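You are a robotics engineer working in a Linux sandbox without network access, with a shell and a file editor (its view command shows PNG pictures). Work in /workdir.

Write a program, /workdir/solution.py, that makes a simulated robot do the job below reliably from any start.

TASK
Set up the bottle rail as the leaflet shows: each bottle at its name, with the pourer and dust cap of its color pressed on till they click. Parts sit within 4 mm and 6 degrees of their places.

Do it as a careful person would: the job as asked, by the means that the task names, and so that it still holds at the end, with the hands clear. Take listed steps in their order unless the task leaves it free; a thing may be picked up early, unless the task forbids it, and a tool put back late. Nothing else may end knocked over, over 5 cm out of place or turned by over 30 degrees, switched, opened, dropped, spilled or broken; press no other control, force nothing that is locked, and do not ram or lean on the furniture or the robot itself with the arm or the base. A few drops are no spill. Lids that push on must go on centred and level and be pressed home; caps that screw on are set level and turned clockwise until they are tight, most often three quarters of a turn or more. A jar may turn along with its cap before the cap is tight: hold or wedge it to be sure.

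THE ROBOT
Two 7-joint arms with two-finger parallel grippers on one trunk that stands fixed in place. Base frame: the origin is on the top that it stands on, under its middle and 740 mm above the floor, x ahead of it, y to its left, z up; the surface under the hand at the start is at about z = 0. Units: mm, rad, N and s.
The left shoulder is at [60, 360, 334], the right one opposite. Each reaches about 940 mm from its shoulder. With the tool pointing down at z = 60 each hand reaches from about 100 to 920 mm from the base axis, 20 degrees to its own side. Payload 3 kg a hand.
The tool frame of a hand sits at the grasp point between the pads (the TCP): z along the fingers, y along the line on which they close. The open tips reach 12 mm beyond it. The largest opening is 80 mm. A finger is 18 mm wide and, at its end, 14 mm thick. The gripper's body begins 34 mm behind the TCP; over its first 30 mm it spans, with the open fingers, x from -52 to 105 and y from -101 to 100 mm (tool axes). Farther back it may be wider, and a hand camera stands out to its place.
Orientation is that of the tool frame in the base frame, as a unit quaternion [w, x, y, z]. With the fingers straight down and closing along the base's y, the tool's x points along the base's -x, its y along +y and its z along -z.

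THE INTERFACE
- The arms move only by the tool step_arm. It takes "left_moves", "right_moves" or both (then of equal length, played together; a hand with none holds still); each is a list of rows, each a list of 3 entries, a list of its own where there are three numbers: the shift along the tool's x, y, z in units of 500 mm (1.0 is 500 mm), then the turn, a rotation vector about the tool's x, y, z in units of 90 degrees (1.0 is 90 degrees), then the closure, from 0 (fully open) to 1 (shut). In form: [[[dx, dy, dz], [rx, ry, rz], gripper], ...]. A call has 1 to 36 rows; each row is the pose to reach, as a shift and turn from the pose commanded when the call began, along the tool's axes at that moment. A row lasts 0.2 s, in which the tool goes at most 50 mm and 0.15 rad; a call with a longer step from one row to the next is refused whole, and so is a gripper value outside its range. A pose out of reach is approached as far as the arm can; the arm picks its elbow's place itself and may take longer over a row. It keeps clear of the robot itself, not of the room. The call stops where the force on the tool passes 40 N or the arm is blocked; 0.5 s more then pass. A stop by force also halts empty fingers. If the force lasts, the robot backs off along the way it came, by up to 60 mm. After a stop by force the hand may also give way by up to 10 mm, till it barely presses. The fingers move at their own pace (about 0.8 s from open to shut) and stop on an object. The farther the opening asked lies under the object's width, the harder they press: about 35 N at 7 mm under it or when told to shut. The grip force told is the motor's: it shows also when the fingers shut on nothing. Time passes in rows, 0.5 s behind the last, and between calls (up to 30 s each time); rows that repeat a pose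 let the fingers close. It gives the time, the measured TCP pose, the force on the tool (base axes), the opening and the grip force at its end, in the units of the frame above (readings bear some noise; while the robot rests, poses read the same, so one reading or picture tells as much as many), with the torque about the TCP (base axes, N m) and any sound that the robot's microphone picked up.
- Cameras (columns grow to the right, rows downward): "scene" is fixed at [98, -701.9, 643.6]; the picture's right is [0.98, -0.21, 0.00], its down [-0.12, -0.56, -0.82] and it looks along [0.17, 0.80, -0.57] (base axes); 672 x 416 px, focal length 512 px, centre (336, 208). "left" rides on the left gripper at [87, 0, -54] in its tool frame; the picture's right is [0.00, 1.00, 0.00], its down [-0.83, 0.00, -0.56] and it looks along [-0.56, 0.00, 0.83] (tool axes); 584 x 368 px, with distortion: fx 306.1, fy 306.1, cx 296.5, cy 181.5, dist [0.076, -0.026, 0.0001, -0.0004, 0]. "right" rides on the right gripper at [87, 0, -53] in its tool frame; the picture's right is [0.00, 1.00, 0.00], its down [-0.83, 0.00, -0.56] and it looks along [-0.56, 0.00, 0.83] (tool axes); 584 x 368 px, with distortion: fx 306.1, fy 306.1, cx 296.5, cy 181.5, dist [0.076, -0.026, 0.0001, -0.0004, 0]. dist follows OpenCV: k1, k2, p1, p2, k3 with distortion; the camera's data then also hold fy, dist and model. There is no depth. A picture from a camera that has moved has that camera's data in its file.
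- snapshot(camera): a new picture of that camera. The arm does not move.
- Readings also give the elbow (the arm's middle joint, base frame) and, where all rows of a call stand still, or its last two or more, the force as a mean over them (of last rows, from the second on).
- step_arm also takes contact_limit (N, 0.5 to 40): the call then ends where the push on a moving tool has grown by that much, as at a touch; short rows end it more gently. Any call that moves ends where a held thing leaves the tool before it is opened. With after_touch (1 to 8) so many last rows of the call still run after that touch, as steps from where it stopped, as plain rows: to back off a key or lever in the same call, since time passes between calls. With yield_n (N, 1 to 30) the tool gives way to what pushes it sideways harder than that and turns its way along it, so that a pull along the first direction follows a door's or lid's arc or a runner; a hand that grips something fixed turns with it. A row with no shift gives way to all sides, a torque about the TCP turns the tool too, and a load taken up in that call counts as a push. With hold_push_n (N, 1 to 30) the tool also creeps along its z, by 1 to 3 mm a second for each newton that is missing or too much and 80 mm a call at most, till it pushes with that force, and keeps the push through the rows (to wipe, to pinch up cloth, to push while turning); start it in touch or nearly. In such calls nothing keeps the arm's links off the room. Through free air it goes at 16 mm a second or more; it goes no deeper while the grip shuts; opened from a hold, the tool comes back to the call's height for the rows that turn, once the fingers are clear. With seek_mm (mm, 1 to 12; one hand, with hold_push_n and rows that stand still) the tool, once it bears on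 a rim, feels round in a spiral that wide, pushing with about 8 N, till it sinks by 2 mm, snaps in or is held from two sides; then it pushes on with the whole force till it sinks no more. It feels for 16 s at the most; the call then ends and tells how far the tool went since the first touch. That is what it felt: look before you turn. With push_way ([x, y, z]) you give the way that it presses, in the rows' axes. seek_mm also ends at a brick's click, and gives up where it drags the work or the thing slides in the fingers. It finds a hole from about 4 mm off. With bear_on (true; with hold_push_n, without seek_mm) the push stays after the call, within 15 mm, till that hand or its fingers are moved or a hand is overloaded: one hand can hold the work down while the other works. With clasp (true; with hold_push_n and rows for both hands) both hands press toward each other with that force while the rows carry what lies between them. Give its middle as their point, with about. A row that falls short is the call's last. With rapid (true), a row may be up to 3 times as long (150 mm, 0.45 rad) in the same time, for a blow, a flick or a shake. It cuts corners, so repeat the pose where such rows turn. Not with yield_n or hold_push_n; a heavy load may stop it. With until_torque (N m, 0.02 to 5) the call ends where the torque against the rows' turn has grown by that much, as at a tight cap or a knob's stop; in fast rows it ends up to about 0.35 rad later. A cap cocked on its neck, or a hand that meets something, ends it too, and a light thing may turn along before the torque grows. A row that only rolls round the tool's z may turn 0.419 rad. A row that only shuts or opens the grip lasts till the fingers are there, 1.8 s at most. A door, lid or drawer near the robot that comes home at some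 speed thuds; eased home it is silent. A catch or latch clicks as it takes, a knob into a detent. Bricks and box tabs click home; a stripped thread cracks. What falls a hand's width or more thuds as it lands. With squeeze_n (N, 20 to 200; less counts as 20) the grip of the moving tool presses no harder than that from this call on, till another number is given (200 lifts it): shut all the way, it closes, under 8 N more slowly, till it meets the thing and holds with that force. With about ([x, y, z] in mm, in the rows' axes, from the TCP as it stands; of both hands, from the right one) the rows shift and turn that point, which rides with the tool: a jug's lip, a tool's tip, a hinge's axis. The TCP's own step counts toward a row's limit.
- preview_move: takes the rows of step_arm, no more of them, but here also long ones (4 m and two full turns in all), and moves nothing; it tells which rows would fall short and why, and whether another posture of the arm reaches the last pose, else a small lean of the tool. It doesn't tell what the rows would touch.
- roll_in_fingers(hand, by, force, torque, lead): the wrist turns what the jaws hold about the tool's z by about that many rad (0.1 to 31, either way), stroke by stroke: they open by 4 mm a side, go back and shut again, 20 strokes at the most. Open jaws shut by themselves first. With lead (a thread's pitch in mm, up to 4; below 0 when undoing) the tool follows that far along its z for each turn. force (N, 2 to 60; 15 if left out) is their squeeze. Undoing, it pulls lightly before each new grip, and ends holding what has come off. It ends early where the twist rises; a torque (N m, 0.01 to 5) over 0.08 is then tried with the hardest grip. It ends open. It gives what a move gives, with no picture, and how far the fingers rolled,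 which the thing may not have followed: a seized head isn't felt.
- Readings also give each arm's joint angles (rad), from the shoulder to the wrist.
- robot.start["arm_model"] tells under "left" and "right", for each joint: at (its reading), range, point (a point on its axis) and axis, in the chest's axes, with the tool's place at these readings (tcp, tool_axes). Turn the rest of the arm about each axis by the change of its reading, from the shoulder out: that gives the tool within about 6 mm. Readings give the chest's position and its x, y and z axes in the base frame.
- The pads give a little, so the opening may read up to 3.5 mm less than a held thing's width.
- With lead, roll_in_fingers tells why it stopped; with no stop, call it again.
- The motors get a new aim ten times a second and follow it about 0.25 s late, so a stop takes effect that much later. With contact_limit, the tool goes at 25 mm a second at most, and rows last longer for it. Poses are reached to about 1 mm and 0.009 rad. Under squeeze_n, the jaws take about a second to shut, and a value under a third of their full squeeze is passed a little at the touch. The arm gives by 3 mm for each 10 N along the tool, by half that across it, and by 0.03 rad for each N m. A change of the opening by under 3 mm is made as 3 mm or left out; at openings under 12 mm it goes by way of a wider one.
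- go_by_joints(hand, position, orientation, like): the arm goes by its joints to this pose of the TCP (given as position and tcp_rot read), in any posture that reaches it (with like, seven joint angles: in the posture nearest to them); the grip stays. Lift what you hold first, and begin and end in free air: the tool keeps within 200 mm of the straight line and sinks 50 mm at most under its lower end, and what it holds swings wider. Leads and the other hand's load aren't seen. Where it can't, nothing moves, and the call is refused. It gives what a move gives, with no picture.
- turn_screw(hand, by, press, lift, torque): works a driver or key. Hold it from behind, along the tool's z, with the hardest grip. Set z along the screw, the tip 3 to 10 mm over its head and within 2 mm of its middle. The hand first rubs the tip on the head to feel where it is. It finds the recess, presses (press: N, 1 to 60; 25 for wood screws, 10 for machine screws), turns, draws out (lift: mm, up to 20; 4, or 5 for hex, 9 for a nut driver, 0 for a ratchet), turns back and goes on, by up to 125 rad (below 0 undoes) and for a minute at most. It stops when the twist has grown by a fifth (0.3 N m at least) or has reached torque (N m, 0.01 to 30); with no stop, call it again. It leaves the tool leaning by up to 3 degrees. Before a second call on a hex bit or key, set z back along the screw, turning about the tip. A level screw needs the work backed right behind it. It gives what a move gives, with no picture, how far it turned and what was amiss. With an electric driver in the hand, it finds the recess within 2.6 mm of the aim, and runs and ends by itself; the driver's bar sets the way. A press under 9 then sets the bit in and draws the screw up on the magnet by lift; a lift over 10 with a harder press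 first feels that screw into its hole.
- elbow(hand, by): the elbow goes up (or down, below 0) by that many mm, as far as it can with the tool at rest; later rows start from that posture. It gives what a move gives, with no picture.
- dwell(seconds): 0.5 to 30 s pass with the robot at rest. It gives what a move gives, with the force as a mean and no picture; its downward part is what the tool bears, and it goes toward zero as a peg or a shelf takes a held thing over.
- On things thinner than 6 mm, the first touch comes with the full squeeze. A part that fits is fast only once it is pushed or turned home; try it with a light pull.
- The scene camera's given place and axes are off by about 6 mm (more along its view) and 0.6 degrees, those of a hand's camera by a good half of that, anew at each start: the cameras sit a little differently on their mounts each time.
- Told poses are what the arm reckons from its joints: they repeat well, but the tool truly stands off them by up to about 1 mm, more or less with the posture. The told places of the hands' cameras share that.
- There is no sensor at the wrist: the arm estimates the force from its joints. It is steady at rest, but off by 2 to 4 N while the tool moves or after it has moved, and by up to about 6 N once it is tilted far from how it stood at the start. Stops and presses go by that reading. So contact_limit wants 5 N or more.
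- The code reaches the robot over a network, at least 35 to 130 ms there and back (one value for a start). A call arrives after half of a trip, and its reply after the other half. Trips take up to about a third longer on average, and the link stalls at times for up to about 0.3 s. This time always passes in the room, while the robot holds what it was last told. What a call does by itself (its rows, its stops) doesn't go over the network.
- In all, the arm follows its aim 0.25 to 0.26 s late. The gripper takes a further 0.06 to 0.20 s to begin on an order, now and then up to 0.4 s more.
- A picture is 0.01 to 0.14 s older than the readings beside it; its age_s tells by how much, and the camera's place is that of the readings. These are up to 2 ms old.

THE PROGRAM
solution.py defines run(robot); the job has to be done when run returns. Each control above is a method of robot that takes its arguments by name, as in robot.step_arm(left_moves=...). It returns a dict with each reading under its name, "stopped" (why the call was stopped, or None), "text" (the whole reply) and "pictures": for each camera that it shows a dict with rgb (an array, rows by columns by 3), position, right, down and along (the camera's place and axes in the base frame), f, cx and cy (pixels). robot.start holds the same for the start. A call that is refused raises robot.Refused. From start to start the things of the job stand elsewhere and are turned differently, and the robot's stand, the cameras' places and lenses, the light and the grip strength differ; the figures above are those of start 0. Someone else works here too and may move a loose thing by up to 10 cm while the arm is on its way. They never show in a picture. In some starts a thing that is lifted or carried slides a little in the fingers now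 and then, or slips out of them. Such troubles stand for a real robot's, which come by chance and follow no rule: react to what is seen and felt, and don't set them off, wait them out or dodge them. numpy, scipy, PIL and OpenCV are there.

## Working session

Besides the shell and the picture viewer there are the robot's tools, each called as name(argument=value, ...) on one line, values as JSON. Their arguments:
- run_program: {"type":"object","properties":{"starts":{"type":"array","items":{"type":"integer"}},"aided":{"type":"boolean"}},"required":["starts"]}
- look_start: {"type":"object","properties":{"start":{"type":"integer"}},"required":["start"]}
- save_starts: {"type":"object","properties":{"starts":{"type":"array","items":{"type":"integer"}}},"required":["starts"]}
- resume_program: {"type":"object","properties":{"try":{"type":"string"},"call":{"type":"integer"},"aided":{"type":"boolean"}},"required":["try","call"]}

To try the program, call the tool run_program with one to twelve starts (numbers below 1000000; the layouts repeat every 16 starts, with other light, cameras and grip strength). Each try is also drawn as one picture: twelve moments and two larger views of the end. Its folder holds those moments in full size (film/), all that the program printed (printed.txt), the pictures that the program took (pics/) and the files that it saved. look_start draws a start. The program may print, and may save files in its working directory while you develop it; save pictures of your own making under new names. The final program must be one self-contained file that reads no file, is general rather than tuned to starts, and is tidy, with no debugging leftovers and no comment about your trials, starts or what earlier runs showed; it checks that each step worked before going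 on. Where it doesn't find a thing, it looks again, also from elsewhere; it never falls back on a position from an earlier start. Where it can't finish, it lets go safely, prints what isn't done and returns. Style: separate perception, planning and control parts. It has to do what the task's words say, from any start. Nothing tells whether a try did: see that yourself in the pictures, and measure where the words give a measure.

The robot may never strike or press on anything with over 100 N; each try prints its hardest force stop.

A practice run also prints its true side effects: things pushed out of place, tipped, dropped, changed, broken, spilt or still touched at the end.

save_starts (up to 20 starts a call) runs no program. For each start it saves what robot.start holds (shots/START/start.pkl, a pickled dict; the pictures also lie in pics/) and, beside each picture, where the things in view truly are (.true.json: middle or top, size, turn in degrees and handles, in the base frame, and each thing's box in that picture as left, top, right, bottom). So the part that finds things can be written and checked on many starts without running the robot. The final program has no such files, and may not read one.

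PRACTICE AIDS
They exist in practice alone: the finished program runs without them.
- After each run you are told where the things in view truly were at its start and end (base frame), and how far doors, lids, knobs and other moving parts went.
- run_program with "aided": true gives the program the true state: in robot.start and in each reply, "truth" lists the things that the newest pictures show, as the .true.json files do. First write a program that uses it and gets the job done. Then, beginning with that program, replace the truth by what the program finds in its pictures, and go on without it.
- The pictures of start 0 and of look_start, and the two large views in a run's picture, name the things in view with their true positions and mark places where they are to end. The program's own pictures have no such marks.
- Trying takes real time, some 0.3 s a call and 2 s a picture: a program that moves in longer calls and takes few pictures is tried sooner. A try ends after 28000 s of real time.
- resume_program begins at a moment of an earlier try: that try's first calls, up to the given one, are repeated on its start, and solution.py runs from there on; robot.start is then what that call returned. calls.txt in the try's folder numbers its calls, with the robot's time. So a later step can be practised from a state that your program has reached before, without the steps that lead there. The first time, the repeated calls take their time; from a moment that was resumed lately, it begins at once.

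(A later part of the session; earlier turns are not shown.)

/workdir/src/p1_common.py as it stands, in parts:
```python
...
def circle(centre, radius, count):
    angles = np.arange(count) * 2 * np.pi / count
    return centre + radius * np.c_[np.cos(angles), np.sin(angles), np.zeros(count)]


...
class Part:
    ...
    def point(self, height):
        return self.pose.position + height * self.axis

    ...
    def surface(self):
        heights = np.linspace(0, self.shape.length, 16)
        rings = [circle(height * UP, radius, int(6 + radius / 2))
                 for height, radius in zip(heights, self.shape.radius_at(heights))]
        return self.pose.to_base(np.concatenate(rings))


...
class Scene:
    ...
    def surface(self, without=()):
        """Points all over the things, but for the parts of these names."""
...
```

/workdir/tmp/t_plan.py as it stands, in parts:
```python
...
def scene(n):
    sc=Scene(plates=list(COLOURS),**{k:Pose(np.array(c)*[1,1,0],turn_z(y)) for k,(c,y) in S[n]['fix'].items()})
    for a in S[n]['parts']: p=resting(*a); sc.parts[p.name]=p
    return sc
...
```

```bash
cd /workdir; cat src/see1.py src/see2.py src/see3.py
```

```text
class Picture:
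    """One picture of a hand camera, with the camera's pose and maps of what its pixels show."""

    def __init__(self, shot, camera, tool, opening):
        self.rgb = np.asarray(shot["rgb"], np.float32)
        self.camera, self.tool, self.opening = camera, tool, opening
        self.focal = np.array([shot["f"], shot.get("fy", shot["f"])])
        self.centre = np.array([shot["cx"], shot["cy"]])
        self.distortion = np.array(shot.get("dist", np.zeros(5)), float)

    def seen_from(self, camera, tool):
        """The same picture with other poses of the camera and the tool."""
        other = copy.copy(self)
        other.maps = self.maps
        other.camera, other.tool = camera, tool
        return other

    def project(self, points):
        local = self.camera.to_local(points)
        flat = np.clip(local[..., :2] / np.maximum(local[..., 2:], 1.0), -5.0, 5.0)
        k1, k2, p1, p2 = self.distortion[:4]
        square = np.minimum((flat ** 2).sum(axis=-1, keepdims=True), 1.6)
        bent = flat * (1 + k1 * square + k2 * square ** 2 + 2 * (flat @ [[p2], [p1]]))
        return (bent + square * [p2, p1]) * self.focal + self.centre

    def on_plane(self, pixels, height):
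        """Where the rays through the pixels meet the level plane at that height."""
        flat = ((np.asarray(pixels, float) - self.centre) / self.focal).reshape(-1, 1, 2)
        flat = cv2.undistortPoints(flat, np.eye(3), self.distortion)[:, 0]
        rays = np.c_[flat, np.ones(len(flat))] @ self.camera.rotation.T
        lengths = (height - self.camera.position[2]) / np.minimum(rays[:, 2:], -1e-3)
        return (self.camera.position + lengths * rays).reshape(np.shape(pixels)[:-1] + (3,))

    def sample(self, name, pixels, outside=0.0):
        """A map's values at the pixels."""
        pixels = np.asarray(pixels, np.float32)
        return map_coordinates(self.maps[name], [pixels[..., 1], pixels[..., 0]], order=1,
                               cval=outside)

    def shows(self, points):
        """Which of the points are in the picture and not behind a finger."""
        return self.sample("open", self.project(points)) > 0.99

    def mask(self, solids, margin=0):
        """The pixels that convex solids, given by their corners, cover."""
        covered = np.zeros(self.rgb.shape[:2], np.uint8)
        for corners in solids:
            hull = cv2.convexHull(np.round(self.project(corners)).astype(np.int32))
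            cv2.fillConvexPoly(covered, hull, 1)
        return cv2.dilate(covered, np.ones((2 * margin + 1,) * 2, np.uint8)) > 0

    @cached_property
    def maps(self):
        """Each colour's map is about 1 on a part of that colour and 0 or less elsewhere."""
        red, green, blue = cv2.GaussianBlur(self.rgb, (0, 0), 0.6).transpose(2, 0, 1)
        total = red + green + blue + 60
        maps = {
            "green": (green - np.maximum(red, blue)) / total / 0.17,
            "blue": (blue - red) / total / 0.18,
            "red": ((red - 2 * green + blue) / total - 0.06) / 0.26,
            "yellow": (np.minimum(2 * green - red - blue, red - blue) / total - 0.04) / 0.15,
            "dark": (150 - np.maximum(red, np.maximum(green, blue))) / 100,
            "bright": (total - 60) / 400,
            "pale": 1 - (np.abs(red - green) + np.abs(green - blue)) / total / 0.24,
        }
        maps["yellow"] -= 2 * cv2.dilate(np.maximum(maps["green"], 0), np.ones((5, 5)))
        fingers = [self.tool.to_base(box_corners(box)) for box in finger_boxes(self.opening)]
        maps["open"] = (~self.mask(fingers, 1)).astype(np.float32)
        return maps


@dataclass
class Edge:
    """Points of a thing's outline in its own axes, and the map that falls there, going outward."""
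    points: np.ndarray
    tangents: np.ndarray
    inside: np.ndarray
    shown_by: str
    on_finger: bool = False


def straight_edge(start, end, inside, shown_by, count, **options):
    points = np.linspace(start, end, count + 2)[1:-1]
    tangents = np.tile(unit(np.subtract(end, start)), (count, 1))
    return Edge(points, tangents, np.array(inside, float), shown_by, **options)


def round_edge(centre, radius, shown_by, count, hole=False, **options):
    points = circle(centre, radius, count)
    inside = 2 * points - centre if hole else np.array(centre, float)
    return Edge(points, np.cross(UP, points - centre) / radius, inside, shown_by, **options)


def edge_pixels(picture, pose, edge):
    """Where an edge lies in the picture: its pixels, and the directions along it and outward."""
    pixels = picture.project(pose.to_base(edge.points))
    along = unit(picture.project(pose.to_base(edge.points + 0.1 * edge.tangents)) - pixels + 1e-9)
    normals = along[:, ::-1] * [1.0, -1.0]
    outward = ((pixels - picture.project(pose.to_base(edge.inside))) * normals).sum(axis=1)
    return pixels, along, normals * np.where(outward < 0, -1.0, 1.0)[:, None]


def best_shift(picture, pose, outline, shifts, blur):
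    """The one of the shifts that puts the outline on the most edges, give or take blur pixels."""
    scores = np.zeros(len(shifts))
    for edge in outline:
        normals = edge_pixels(picture, pose, edge)[2][::2]
        pixels = picture.project(pose.to_base(edge.points[::2]) + shifts[:, None])
        inner, outer = (picture.sample(edge.shown_by, pixels + side * normals, np.nan) for side in (-blur, blur))
        scores += np.nansum((inner - outer).clip(-0.4, 0.4), axis=1)
    return shifts[scores.argmax()]


def match_edge(picture, pose, edge, reach):
    """Seeks the edge within reach pixels: its points, their normals, pixels and weights."""
    pixels, along, normals = edge_pixels(picture, pose, edge)
    steps = np.arange(-reach - 1.5, reach + 1.6, 0.5)
    probes = pixels[:, None] + steps[:, None] * normals[:, None]
    values = sum(picture.sample(edge.shown_by, probes + side * along[:, None], np.nan)
                 for side in (-0.7, 0.7)) / 2
    if not edge.on_finger:
        values[picture.sample("open", probes) < 0.99] = np.nan
    fall = values[:, :-4] - values[:, 4:]
    in_view = np.isfinite(fall[:, fall.shape[1] // 2])
    fall = np.nan_to_num(fall)
    steps = steps[2:-2]
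    peaks = (fall[:, 1:-1] >= fall[:, :-2]) & (fall[:, 1:-1] >= fall[:, 2:])
    best = (peaks * fall[:, 1:-1] / (1 + (steps[1:-1] / (reach + 1)) ** 2)).argmax(axis=1) + 1
    before, at, after = (fall[np.arange(len(fall)), best + k] for k in (-1, 0, 1))
    offsets = steps[best] + np.clip(0.25 * (after - before) / (2 * at - before - after + 1e-6), -0.5, 0.5)
    weights = np.clip(at / 0.2 - 0.25, 0, 1) * (at >= np.maximum(before, after))
    found = pixels + offsets[:, None] * normals
    return edge.points[in_view], normals[in_view], found[in_view], weights[in_view]


@dataclass
class Fit:
    values: np.ndarray
    pose: Pose
    support: float
    points: int


def fit_outline(pictures, place, outline, spread, reaches):
    """Finds the values for which the thing's outline, at the pose place(values), lies on edges.

    The values start from zero and are held to it loosely, by their spread. The support is the
    share of the outline in view that was met.
    """
    spread = np.array(spread, float)
    values = np.zeros(len(spread))
    for reach in reaches:
        pose, matches = place(values), []
        for picture in pictures:
            parts = [match_edge(picture, pose, edge, reach) for edge in outline(pose, picture)]
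            if parts:
                matches.append((picture, *map(np.concatenate, zip(*parts))))
        if sum(len(match[1]) for match in matches) < 6:
            return Fit(values, pose, 0.0, 0)
        weights = np.concatenate([match[4] for match in matches])

        def misses(trial):
            moved = place(trial)
            return np.concatenate([((picture.project(moved.to_base(points)) - found) * normals).sum(1)
                                   for picture, points, normals, found, _ in matches])

        miss = misses(values)
        slopes = np.stack([(misses(values + 0.01 * step) - miss) / 0.01 for step in np.diag(spread)], 1)
        step = np.zeros(len(spread))
        for scale in np.geomspace(reach, max(reach / 4, 0.6), 5):
            trust = 0.5 * weights / (1 + ((miss + slopes @ step) / scale) ** 2) ** 2
            step = np.linalg.solve(slopes.T * trust @ slopes + np.eye(len(spread)),
                                   -slopes.T * trust @ miss - values / spread)
        values = values + step * spread
    met = np.minimum(2 * weights, 1) / (1 + (misses(values) / 1.0) ** 2)
    return Fit(values, place(values), float(met.mean()), len(met))
def pad_outline(opening):
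    """The edges of the two dark finger pads that the hand's camera sees, in the tool's axes."""
    edges = []
    for side in (-1.0, 1.0):
        mirror, face = np.array([1.0, side, 1.0]), np.array([0.0, side * opening / 2, 0.0])
        for start, end, count in PAD_EDGES:
            edges.append(straight_edge(face + mirror * start, face + mirror * end,
                                       face + mirror * (2, 3, 0), "dark", count, on_finger=True))
    return edges


def calibrate_mount(picture, told):
    """The camera's true pose in the tool's axes, from where its picture shows the pads."""
    picture, outline = picture.seen_from(told, ORIGIN), pad_outline(picture.opening)
    shift = best_shift(picture, ORIGIN, outline, lattice(*[np.arange(-16, 16.1, 1.6)] * 3), 3.0)

    def place(values):
        turn = turn_by(values[3:])
        return Pose(told.position - turn @ told.position + shift + values[:3], turn)

    fit = fit_outline([picture], place, lambda *_: outline, [8, 8, 8, 0.005, 0.005, 0.005], (6, 4, 2, 2))
    return fit.pose.relative(told), fit.support
def top_outline(size, shown_by):
    half_length, half_width, height = size[0] / 2, size[1] / 2, size[2]
    corners = np.array([(-half_length, -half_width, height), (half_length, -half_width, height),
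                        (half_length, half_width, height), (-half_length, half_width, height)])
    return [straight_edge(corners[i], corners[(i + 1) % 4], (0, 0, height), shown_by,
                          int(size[i % 2] / 6)) for i in range(4)]


def rail_outline():
    return top_outline(RAIL_SIZE, "pale") + [
        round_edge(np.array([offset, 0.0, RAIL_SIZE[2]]), WELL_RADIUS, "bright", 32, hole=True)
        for offset in WELL_OFFSETS]


def leaflet_outline(up_to):
    """The foot of the leaflet's front, and its two leaning sides up to that height."""
    half_width, half_depth, height = LEAFLET_SIZE[0] / 2, LEAFLET_SIZE[1] / 2, LEAFLET_SIZE[2]
    left, right = np.array([-half_width, -half_depth, 0]), np.array([half_width, -half_depth, 0])
    rise, inside = np.array([0, half_depth * up_to / height, up_to]), (0, -half_depth / 2, height / 2)
    return [straight_edge(start, end, inside, "pale", int(np.linalg.norm(end - start) / 6))
            for start, end in ((left, right), (left, left + rise), (right, right + rise))]


def search_table(pictures, outline, height, full_turn, count=5):
    """The poses on the table at which a level outline at that height meets edges best."""
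    cell = 4.0
    xs, ys = np.arange(-80, 880, cell), np.arange(-760, 840, cell)
    grid = np.stack(np.meshgrid(xs, ys, [height], indexing="ij"), -1)[:, :, 0]
    falls = {edge.shown_by: np.zeros(grid.shape[:2], complex) for edge in outline}
    views = np.zeros(grid.shape[:2])
    for picture in pictures:
        pixels = picture.project(grid)
        seen = cv2.erode(np.uint8(picture.sample("open", pixels) > 0.99), np.ones((5, 5)))
        views += seen
        for name in falls:
            along_x, along_y = np.gradient(cv2.GaussianBlur(picture.sample(name, pixels), (0, 0), 1.0))
            fall = -(along_x + 1j * along_y)
            falls[name] += seen * fall / (np.abs(fall) + 0.03)
    spectra = {name: np.fft.fft2(fall / np.maximum(views, 1)) for name, fall in falls.items()}

    best, best_angle = np.full(views.shape, -np.inf), np.zeros(views.shape)
    for angle in np.arange(0, 2 * np.pi if full_turn else np.pi, 0.045):
        stamps = {name: np.zeros(views.shape, complex) for name in falls}
        for edge in outline:
            normals = np.cross(edge.tangents, UP)
            normals *= np.sign(((edge.points - edge.inside) * normals).sum(axis=1, keepdims=True))
            cells = np.round(edge.points @ turn_z(angle).T / cell).astype(int)
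            np.add.at(stamps[edge.shown_by], (cells[:, 0], cells[:, 1]),
                      (normals[:, 0] + 1j * normals[:, 1]) * np.exp(1j * angle))
        score = np.fft.ifft2(sum(spectra[name] * np.fft.fft2(stamps[name]).conj() for name in falls)).real
        best_angle[score > best] = angle
        best = np.maximum(best, score)

    poses = []
    for _ in range(count):
        peak = np.unravel_index(best.argmax(), best.shape)
        poses.append(Pose(grid[peak] * [1, 1, 0], turn_z(best_angle[peak])))
        best[np.linalg.norm(grid - grid[peak], axis=-1) < 30] = -np.inf
    return poses


def fit_fixture(pictures, pose, outline, reaches):
    def place(values):
        return Pose(pose.position + [values[0], values[1], 0], pose.rotation @ turn_z(values[2]))

    return fit_outline(pictures, place, lambda *_: outline, [20, 20, 0.1], reaches)


def find_fixture(pictures, name):
    """The best fit of the rail, the drying block or the leaflet."""
    if name == "leaflet":
        guesses = search_table(pictures, leaflet_outline(25), 0.0, True)
        outline, reaches = leaflet_outline(150), (20, 10, 5, 3)
    else:
        outline = rail_outline() if name == "rail" else top_outline(BLOCK_SIZE, "bright")
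        guesses, reaches = search_table(pictures, outline, outline[0].points[0, 2], False), (5, 3, 2)
    return max((fit_fixture(pictures, guess, outline, reaches) for guess in guesses),
               key=lambda fit: fit.support * np.sqrt(fit.points))


def read_plates(pictures, rail):
    """The colours of the name plates in the order of the wells, or None if they weren't seen."""
    spots = np.array([(x, 0.0, z) for x in np.linspace(-26, 26, 7) for z in (19, 27, 35)])
    for side in (-1.0, 1.0):
        shades, weights = np.zeros((4, 4)), np.full((4, 1), 1e-6)
        for well, offset in enumerate(WELL_OFFSETS):
            points = rail.to_base(spots + [offset, side * RAIL_SIZE[1] / 2, 0])
            for picture in pictures:
                facing = unit(picture.camera.position - points[0]) @ rail.rotation[:, 1] * side
                pixels = picture.project(points[picture.shows(points)])
                if facing > 0.2 and len(pixels):
                    shades[well] += [facing * picture.sample(colour, pixels).sum() for colour in COLOURS]
                    weights[well] += facing * len(pixels)
        shades /= weights
        wells, ranked = shades.argmax(axis=0), np.sort(shades, axis=0)
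        if weights.min() > 2 and len(set(wells)) == 4 and (ranked[-1] - ranked[-2]).min() > 0.15:
            return [COLOURS[index] for index in np.argsort(wells)]
    return None


def bottle_outline(part, picture):
    """The dark ring of a bottle's rim and the near half of its label's two edges."""
    eye, top = part.pose.to_local(picture.camera.position), RIM_HEIGHT * UP
    edges = [round_edge(top, RIM_RADII[0], "dark", 24, hole=True), round_edge(top, RIM_RADII[1], "dark", 24)]
    for height in LABEL:
        ring = round_edge(height * UP, 26.0, part.colour, 48)
        near = (unit(eye - ring.points) * ring.points * [1, 1, 0]).sum(axis=1) / 26.0 > 0.15
        points = ring.points[near]
        edges.append(Edge(points, ring.tangents[near], points + (np.mean(LABEL) - height) * UP, part.colour))
    return [edge for edge in edges if len(edge.points)]


def part_outline(part, picture):
    """The visible outline of a part's coloured and dark pieces."""
    if part.kind == "bottle":
        return bottle_outline(part, picture)
    hulls = []
    for _, profile in part.shape.bands:
        points = np.concatenate([circle(height * UP, radius, 28) for height, radius in profile])
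        pixels = picture.project(part.pose.to_base(points))
        order = cv2.convexHull(pixels.astype(np.float32), returnPoints=False)[:, 0]
        order = np.r_[order, order[0]]
        hulls.append((points[order], pixels[order]))
    eye_height = part.pose.to_local(picture.camera.position)[2]
    edges = []
    for index, ((shown_by, profile), (points, pixels)) in enumerate(zip(part.shape.bands, hulls)):
        if shown_by is None:
            continue
        way = np.r_[0, np.cumsum(np.linalg.norm(np.diff(pixels, axis=0), axis=1))]
        stations = np.linspace(0, way[-1], int(np.clip(way[-1] / 2, 8, 70)), endpoint=False)
        here, ahead = (np.stack([np.interp(stations + lead, way, column, period=way[-1] + 1e-6)
                                 for column in points.T], 1) for lead in (0.0, 0.5))
        spots = picture.project(part.pose.to_base(here))
        keep = np.ones(len(here), bool)
        for other, (other_shown_by, other_profile) in enumerate(part.shape.bands):
            joint = other_profile[0][0] if other > index else other_profile[-1][0]
            in_front = (eye_height > joint) == (other > index)
            if other != index and (in_front or other_shown_by == shown_by):
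                keep &= depth_inside(hulls[other][1], spots) < (-1.0 if other_shown_by != shown_by else 0.0)
        inside = np.mean([profile[0][0], profile[-1][0]]) * UP
        if keep.any():
            edges.append(Edge(here[keep], unit(ahead - here + 1e-9)[keep], inside,
                              part.colour if shown_by == "colour" else shown_by))
    return edges


def depth_inside(polygon, pixels):
    """How far pixels lie inside a closed convex polygon as cv2.convexHull orders it."""
    inward = unit(np.diff(polygon, axis=0)[:, ::-1] * [-1.0, 1.0] + 1e-9)
    return (pixels @ inward.T - (polygon[:-1] * inward).sum(axis=1)).min(axis=1)


def fit_part(pictures, part, axes, spread, reaches):
    """Shifts and turns a part, along and about the given axes, till its outline fits."""
    def place(values):
        turn = turn_by(axes @ values[3:])
        return Pose(part.middle + axes @ values[:3] + turn @ (part.pose.position - part.middle),
                    turn @ part.pose.rotation)

    pictures = [picture for picture in pictures
                if picture.shows([part.middle, part.point(0), part.point(part.shape.length)]).any()]
    fit = fit_outline(pictures, place, lambda pose, picture: part_outline(part.at(pose), picture),
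                      spread, reaches)
    return replace(part, pose=fit.pose, score=fit.support * min(fit.points / 25, 1.0))


def fit_resting(pictures, part, reaches):
    spread = [10, 10, 0.5, 0.005, 0.005, 1e-4] if part.standing else [10, 10, 0.5, 1e-4, 0.03, 0.3]
    return fit_part(pictures, part, turn_z(np.arctan2(part.axis[1], part.axis[0])), spread, reaches)


def colour_spots(picture, colour):
    """The middle pixel and the area of each patch of that colour."""
    patches = cv2.morphologyEx(np.uint8((picture.maps[colour] > 0.55) & (picture.maps["open"] > 0)),
                               cv2.MORPH_CLOSE, np.ones((3, 3)))
    _, _, statistics, middles = cv2.connectedComponentsWithStats(patches)
    return [(middle, row[4]) for middle, row in zip(middles[1:], statistics[1:]) if row[4] >= 25]


def first_glance(picture, part):
    """A quick measure of how well a guessed part covers its colours in the picture."""
    score = 0.0
    for shown_by, profile in part.shape.bands:
        if shown_by:
            heights = np.linspace(profile[0][0], profile[-1][0], 5)
            pixels = picture.project(part.point(heights[:, None]))
            score += picture.sample(part.colour if shown_by == "colour" else shown_by, pixels).clip(0, 1).mean()
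    return score


def guesses_at(picture, kind, colour, pixel, area):
    """The ways in which a part of that kind could rest so as to show as this patch."""
    guesses = []
    for elevation, height in SHAPES[kind].rests:
        middle = picture.on_plane(pixel, height)
        scale = picture.focal[0] / picture.camera.to_local(middle)[2]
        least, most = SHAPES[kind].patch
        if not least < area / scale ** 2 < most:
            continue
        if kind == "bottle":
            middle += 18 * unit((middle - picture.camera.position) * [1, 1, 0])
        if elevation == STANDING:
            guesses.append(resting(kind, colour, middle, 0.0, elevation))
            continue
        turned = [resting(kind, colour, middle, azimuth, elevation) for azimuth in np.arange(24) * np.pi / 12]
        scores = np.array([first_glance(picture, part) for part in turned])
        best = int((scores + (np.roll(scores, 1) + np.roll(scores, -1)) / 2).argmax())
        guesses += [turned[best]] + ([turned[best - 12]] if kind == "cap" else [])
    return guesses


def sightings(pictures, kind, colour, allowed):
    """All the places where the pictures show such a part, the best seen first."""
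    found = []
    for picture in pictures:
        for pixel, area in colour_spots(picture, colour):
            guesses = [part for part in guesses_at(picture, kind, colour, pixel, area) if allowed(part)]
            if not guesses:
                continue
            scale = picture.focal[0] / np.linalg.norm(guesses[0].middle - picture.camera.position)
            reach = np.clip((14 if kind == "bottle" else 5) * scale, 3, 20)
            best = max((fit_resting([picture], part, (reach, reach / 2, 2)) for part in guesses),
                       key=lambda part: part.score)
            if best.score > 0.3:
                found.append(fit_resting(pictures, best, (3, 2, 2)))
    return sorted(found, key=lambda part: -part.score)
```

```bash
cd /workdir; cat tmp/lib.py tmp/base.py tmp/t_parts.py tmp/t_hov.py tmp/mkscenes.py tmp/data.py
```

```text
import sys,os; sys.path.insert(0,'/workdir/tmp')
from data import *; from base import q2R
from mont import mont
for f in ('p1_common.py','see1.py','see2.py','see3.py','kin.py','obst.py','plan.py'):
    if os.path.exists('/workdir/src/'+f): exec(compile(open('/workdir/src/'+f).read(),'/workdir/src/'+f,'exec'))
np.set_printoptions(suppress=True,linewidth=200)
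def told(p): 
    R=np.array([p['right'],p['down'],p['along']]).T; u,_,v=np.linalg.svd(R); return Pose(np.array(p['position'],float),u@v)
def tcp(o,h): return Pose(np.array(o[h+'_position']),q2R(o[h+'_tcp_rot']))
def calibrated(L,start=None,verbose=False):
    """list of pictures with .tag .hand .truth"""
    o0=start or L[-1][2]; out=[]; M={}
    for h in ('left','right'):
        p=o0['pictures'][h]; t=tcp(o0,h).relative(told(p)); m,s=calibrate_mount(Picture(p,t,ORIGIN,o0[h+'_gripper_width']),t); M[h]=(t,m)
        if verbose: print(h,np.round(m.position,1),round(s,2),end=' ')
    for tag,h,o in L:
        if h not in M: continue
        t,m=M[h]; p=o['pictures'][h]; tool=told(p).carry(t.relative(ORIGIN)); pic=Picture(p,tool.carry(m),tool,o.get(h+'_gripper_width',80)); pic.tag,pic.hand,pic.truth=tag,h,{x['name']:x for x in o.get('truth',[])}; out.append(pic)
    return out
def draw(pic,pose,edges,z=4,box=None,im=None):
    if im is None: im=cv2.resize(np.clip(pic.rgb,0,255).astype(np.uint8)[...,::-1],None,fx=z,fy=z,interpolation=cv2.INTER_CUBIC)
    for e in edges:
        for u in pic.project(pose.to_base(e.points)): cv2.circle(im,tuple(np.round((u+.5)*z-.5).astype(int).tolist()),1,(255,0,255),-1)
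    return im if box is None else im[max(0,box[1])*z:box[3]*z,max(0,box[0])*z:box[2]*z]
def ortho(pic,o,ex,ey,xr,yr,res,step=5):
    from cam import grid
    X,Y=np.meshgrid(np.arange(xr[0],xr[1],res),np.arange(yr[1],yr[0],-res)); uv=pic.project(np.array(o)+X[...,None]*ex+Y[...,None]*ey).astype(np.float32)
    return grid(cv2.remap(np.clip(pic.rgb,0,255).astype(np.uint8)[...,::-1],uv[...,0],uv[...,1],cv2.INTER_CUBIC),xr,yr,res,step)
BN={'blue':'light rum','yellow':'gold rum','red':'dark rum','green':'lime juice'}
def tname(kind,c): return 'small %s bottle'%BN[c] if kind=='bottle' else c+(' pourer' if kind=='pourer' else ' dust cap')
def perr(p,t):
    c=p.point(p.shape.length/2); yaw=np.degrees(np.arctan2(p.axis[1],p.axis[0])); tilt=np.degrees(np.arccos(p.axis[2]))
    return c-t['centre'],tilt-t['tilt'],((yaw-t['yaw']+180)%360-180 if p.kind=='cap' and t['tilt']>45 else 0)
import numpy as np, time, pickle, json
from scipy.spatial.transform import Rotation as Rot
def q2R(q): return Rot.from_quat([q[1],q[2],q[3],q[0]]).as_matrix()
def R2q(R):
    q=Rot.from_matrix(R).as_quat(); return [float(q[3]),float(q[0]),float(q[1]),float(q[2])]
DOWN=np.diag([-1.,1,-1]); Z=np.array([0,0,1.])
def Rz(a): return Rot.from_euler('z',a,degrees=True).as_matrix()
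def Ry(a): return Rot.from_euler('y',a,degrees=True).as_matrix()
def Rx(a): return Rot.from_euler('x',a,degrees=True).as_matrix()
class B:
    def __init__(s,robot):
        s.r=robot; s.last=dict(robot.start); s.g={h:1-s.last[h+'_gripper_width']/80 if s.last[h+'_grasp_force']<20 else 1. for h in ('left','right')}; s.log=[]; s.cmd={h:s.pose(h) for h in s.g}; s.g={h:float(np.clip(v,0,1)) for h,v in s.g.items()}
    def pose(s,h): return np.array(s.last[h+'_position']),q2R(s.last[h+'_tcp_rot'])
    def upd(s,o):
        s.last={**s.last,**o}
        if 'heard' in o: print('   HEARD',o['heard'])
        return o
    def move(s,h,p,R=None,g=None,step=45,hold=0,quiet=False,**kw):
        p0,R0=s.cmd[h]; p=np.array(p,float)
        if R is None: R=R0
        if g is not None: s.g[h]=g
        d=R0.T@(p-p0); w=Rot.from_matrix(R0.T@R).as_rotvec()
        n=int(max(1,np.ceil(np.linalg.norm(d)/step),np.ceil(np.linalg.norm(w)/.14)))
        rows=[[(d*k/n/500).tolist(),(w*k/n/(np.pi/2)).tolist(),s.g[h]] for k in range(1,n+1)]
        rows+=rows[-1:]*hold
        o=s.upd(s.r.step_arm(**{h+'_moves':rows},**kw))
        p1,R1=s.pose(h); s.cmd[h]=(p,R)
        if o['stopped']: s.cmd[h]=(p0+(p-p0)*np.dot(p1-p0,p-p0)/max(1e-9,np.dot(p-p0,p-p0)),R)
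        if 'out of reach' in o['text']: print('   SHORT'); s.extra(o); s.cmd[h]=(p1,R1)
        if not quiet: print('mv',h[0],np.round(p,1),'err',np.round(p1-p,1),np.round(Rot.from_matrix(R.T@R1).as_rotvec(),3),(o['stopped'] or '')[:60],'F',o[h+'_contact_force'],'w',o[h+'_gripper_width'],o[h+'_grasp_force'],'t',o['time_s'])
        return o
    def joints(s,h,p,R,like=None):
        kw={} if like is None else {'like':[float(v) for v in like]}
        o=s.upd(s.r.go_by_joints(hand=h,position=[float(v) for v in p],orientation=R2q(R),**kw)); s.cmd[h]=(np.array(p,float),R)
        print('gj',h[0],np.round(p,1),'err',np.round(s.pose(h)[0]-p,1),o[h+'_joint angles'],o['stopped'],o['time_s']); return o
    def snap(s,c,tag=''):
        o=s.upd(s.r.snapshot(camera=c)); s.log.append((tag,c,{k:v for k,v in s.last.items()}))
        return o
    def save(s): pickle.dump(s.log,open('log.pkl','wb'))
    def look(s,h,target,dist,az,el,roll=0):
        al=np.array([np.cos(np.radians(az))*np.cos(np.radians(el)),np.sin(np.radians(az))*np.cos(np.radians(el)),-np.sin(np.radians(el))])
        R=Rz(az)@Ry(el-56)@DOWN
        c=np.array(target)-al*dist
        return c-R@np.array([87,0,-54]),R
    def grip(s,h,g,n=1,**kw):
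        s.g[h]=g
        o=s.upd(s.r.step_arm(**{h+'_moves':[[[0,0,0],[0,0,0],g]]*n},**kw)); print('grip',h[0],round(80*(1-g),1),'->',o[h+'_gripper_width'],o[h+'_grasp_force'],o[h+'_contact_force'],o['stopped'],o['time_s']); return o
    def width(s,h,w,**kw): return s.grip(h,1-w/80,**kw)
    def extra(s,o):
        print('   >>',[l for l in o['text'].split('\n') if not l.startswith(('left_','right_','chest','time_s','right joints','left joints'))])
    def truth(s,*names):
        for t in s.last.get('truth',[]):
            if any(n in t['name'] for n in names): print('   T',t['name'],t['centre'],t['tilt'],t['yaw'],t['foot_top_z'])
    def push(s,h,f,n=10,way=None,**kw):
        if way is not None: kw['push_way']=(s.pose(h)[1].T@np.array(way,float)).tolist()
        o=s.upd(s.r.step_arm(**{h+'_moves':[[[0,0,0],[0,0,0],s.g[h]]]*n},hold_push_n=f,**kw)); print('push',f,o[h+'_position'],o[h+'_contact_force'],o[h+'_gripper_width'],o['stopped'],o['time_s']); s.extra(o); s.cmd[h]=s.pose(h); return o
from lib import *
import time
def job(d):
    L,T=load(d); P=[p for p in calibrated(L) if p.tag in('survey','')]; s=d[-2:]; t0=time.time()
    t=T['leaflet']; lp=Pose(np.array(t['centre'])*[1,1,0],turn_z(np.radians(t['yaw'])))
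    for kind in SHAPES:
        s+='\n   '+kind[:3]
        for c in COLOURS:
            F=sightings(P,kind,c,lambda p:True); t=T[tname(kind,c)]
            good=[p for p in F if np.linalg.norm(perr(p,t)[0])<12]; bad=[p for p in F if np.linalg.norm(perr(p,t)[0])>=12]
            if good: e=perr(good[0],t); s+=' | %.2f e%.0f t%.0f y%.0f'%(good[0].score,np.linalg.norm(e[0]),e[1],e[2])
            else: s+=' | MISSED'
            if bad and bad[0].score>.25:
                n=min(T,key=lambda n:np.linalg.norm(T[n]['centre'][:2]-bad[0].middle[:2])); s+=' (%.2f %s%s)'%(bad[0].score,n.split()[-1],'!!' if not good or bad[0].score>good[0].score else '')
    return s+' %.1fs'%(time.time()-t0)
if __name__=='__main__':
    from multiprocessing import Pool
    for s in Pool(2).imap(job,RUNS): print(s)
from lib import *
ims=[]
for d in RUNS:
    L,T=load(d)
    for p in calibrated(L):
        if p.tag!='hover': continue
        n=min([n for n in T if n not in('leaflet','bottle rail','drying block')],key=lambda n:np.linalg.norm((p.tool.to_base([0,0,110])-T[n]['centre'])[:2]))
        kind,c=[(k,c) for k in SHAPES for c in COLOURS if tname(k,c)==n][0]
        F=sightings([p],kind,c,lambda q:np.linalg.norm(q.middle[:2]-T[n]['centre'][:2])<60)
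        if not F: print(d[-2:],n,'MISSED'); continue
        e=perr(F[0],T[n]); print(d[-2:],kind[:3],c[0],'%.2f'%F[0].score,e[0].round(1),'t%.1f y%.1f'%e[1:],end=' | ')
        f=F[0]; u=p.project(f.point(f.shape.length*(.7 if kind=='bottle' else .5))).astype(int); r=70 if kind=='bottle' else 45; im=draw(p,f.pose,part_outline(f,p),4,(u[0]-r,u[1]-r,u[0]+r,u[1]+r)); ims.append(cv2.resize(im,(360,360),interpolation=cv2.INTER_AREA))
    print()
mont(ims[:15],'m.png',5,1)
from lib import *
S={}
for d in RUNS:
    L,T=load(d); P=[p for p in calibrated(L) if p.tag in('survey','')]; parts=[]
    for kind in SHAPES:
        for c in COLOURS:
            t=T[tname(kind,c)]; az=np.radians(t['yaw']); el=np.radians(90-t['tilt'])
            if kind=='pourer' and t['tilt']>45: a=sightings(P,kind,c,lambda q:np.linalg.norm(q.middle[:2]-t['centre'][:2])<30)[0].axis; az=np.arctan2(a[1],a[0])
            parts.append((kind,c,np.array(t['centre'])+direction(az,el)*(SHAPES[kind].middle-SHAPES[kind].length/2),az,el))
    S[int(d[-2:])%16]=dict(parts=parts,fix={n:(T[k]['centre'],np.radians(T[k]['yaw'])) for n,k in (('rail','bottle rail'),('block','drying block'),('leaflet','leaflet'))})
S['model']=L[-1][2]['arm_model']
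pickle.dump(S,open('scenes.pkl','wb'))
import pickle,glob,numpy as np
RUNS=sorted(glob.glob('/workdir/runs/009_*')+glob.glob('/workdir/runs/010_*')+glob.glob('/workdir/runs/011_*'))
def load(d):
    L=pickle.load(open(d+'/log.pkl','rb')); T={}
    for tag,c,o in L:
        for t in o.get('truth',[]): T[t['name']]=t
    return L,T
```

View /workdir/start0/pics/000_scene.png

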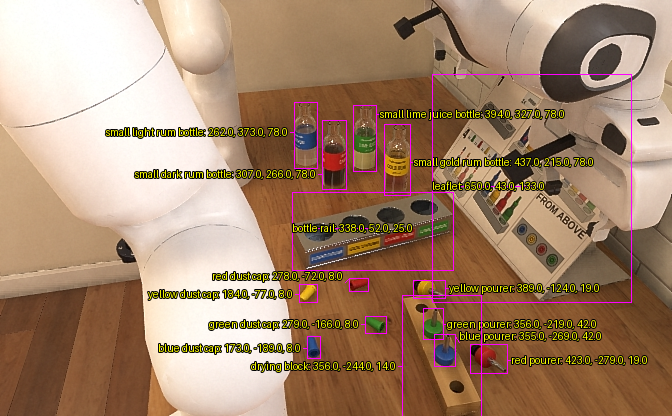

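```bash
cd /workdir/tmp; cat > lay.py <<'E'
from t_plan import *
ims=[]
C={'blue':(255,80,0),'yellow':(0,200,220),'red':(0,0,230),'green':(0,170,0)}
for n in range(16):
    sc=scene(n); im=np.full((480,600,3),255,np.uint8)
    f=lambda P:np.c_[300-P[:,1]*.55,460-P[:,0]*.6].round().astype(int)
    for P in sc.surface(list(sc.parts))+[stand]:
        for u in f(P): cv2.circle(im,tuple(u.tolist()),1,(170,170,170),-1)
    for p in sc.parts.values():
        cv2.fillConvexPoly(im,cv2.convexHull(f(p.surface())),C[p.colour])
        if not p.standing: cv2.circle(im,tuple(f(p.point(0)[None])[0].tolist()),2,(0,0,0),-1)
    cv2.putText(im,str(n),(10,30),0,1,(0,0,0),2); ims.append(im)
cv2.imwrite('m.png',np.vstack([np.hstack(ims[i:i+4]) for i in range(0,16,4)]))
E
python3 lay.py
```

```text
(no output)
```

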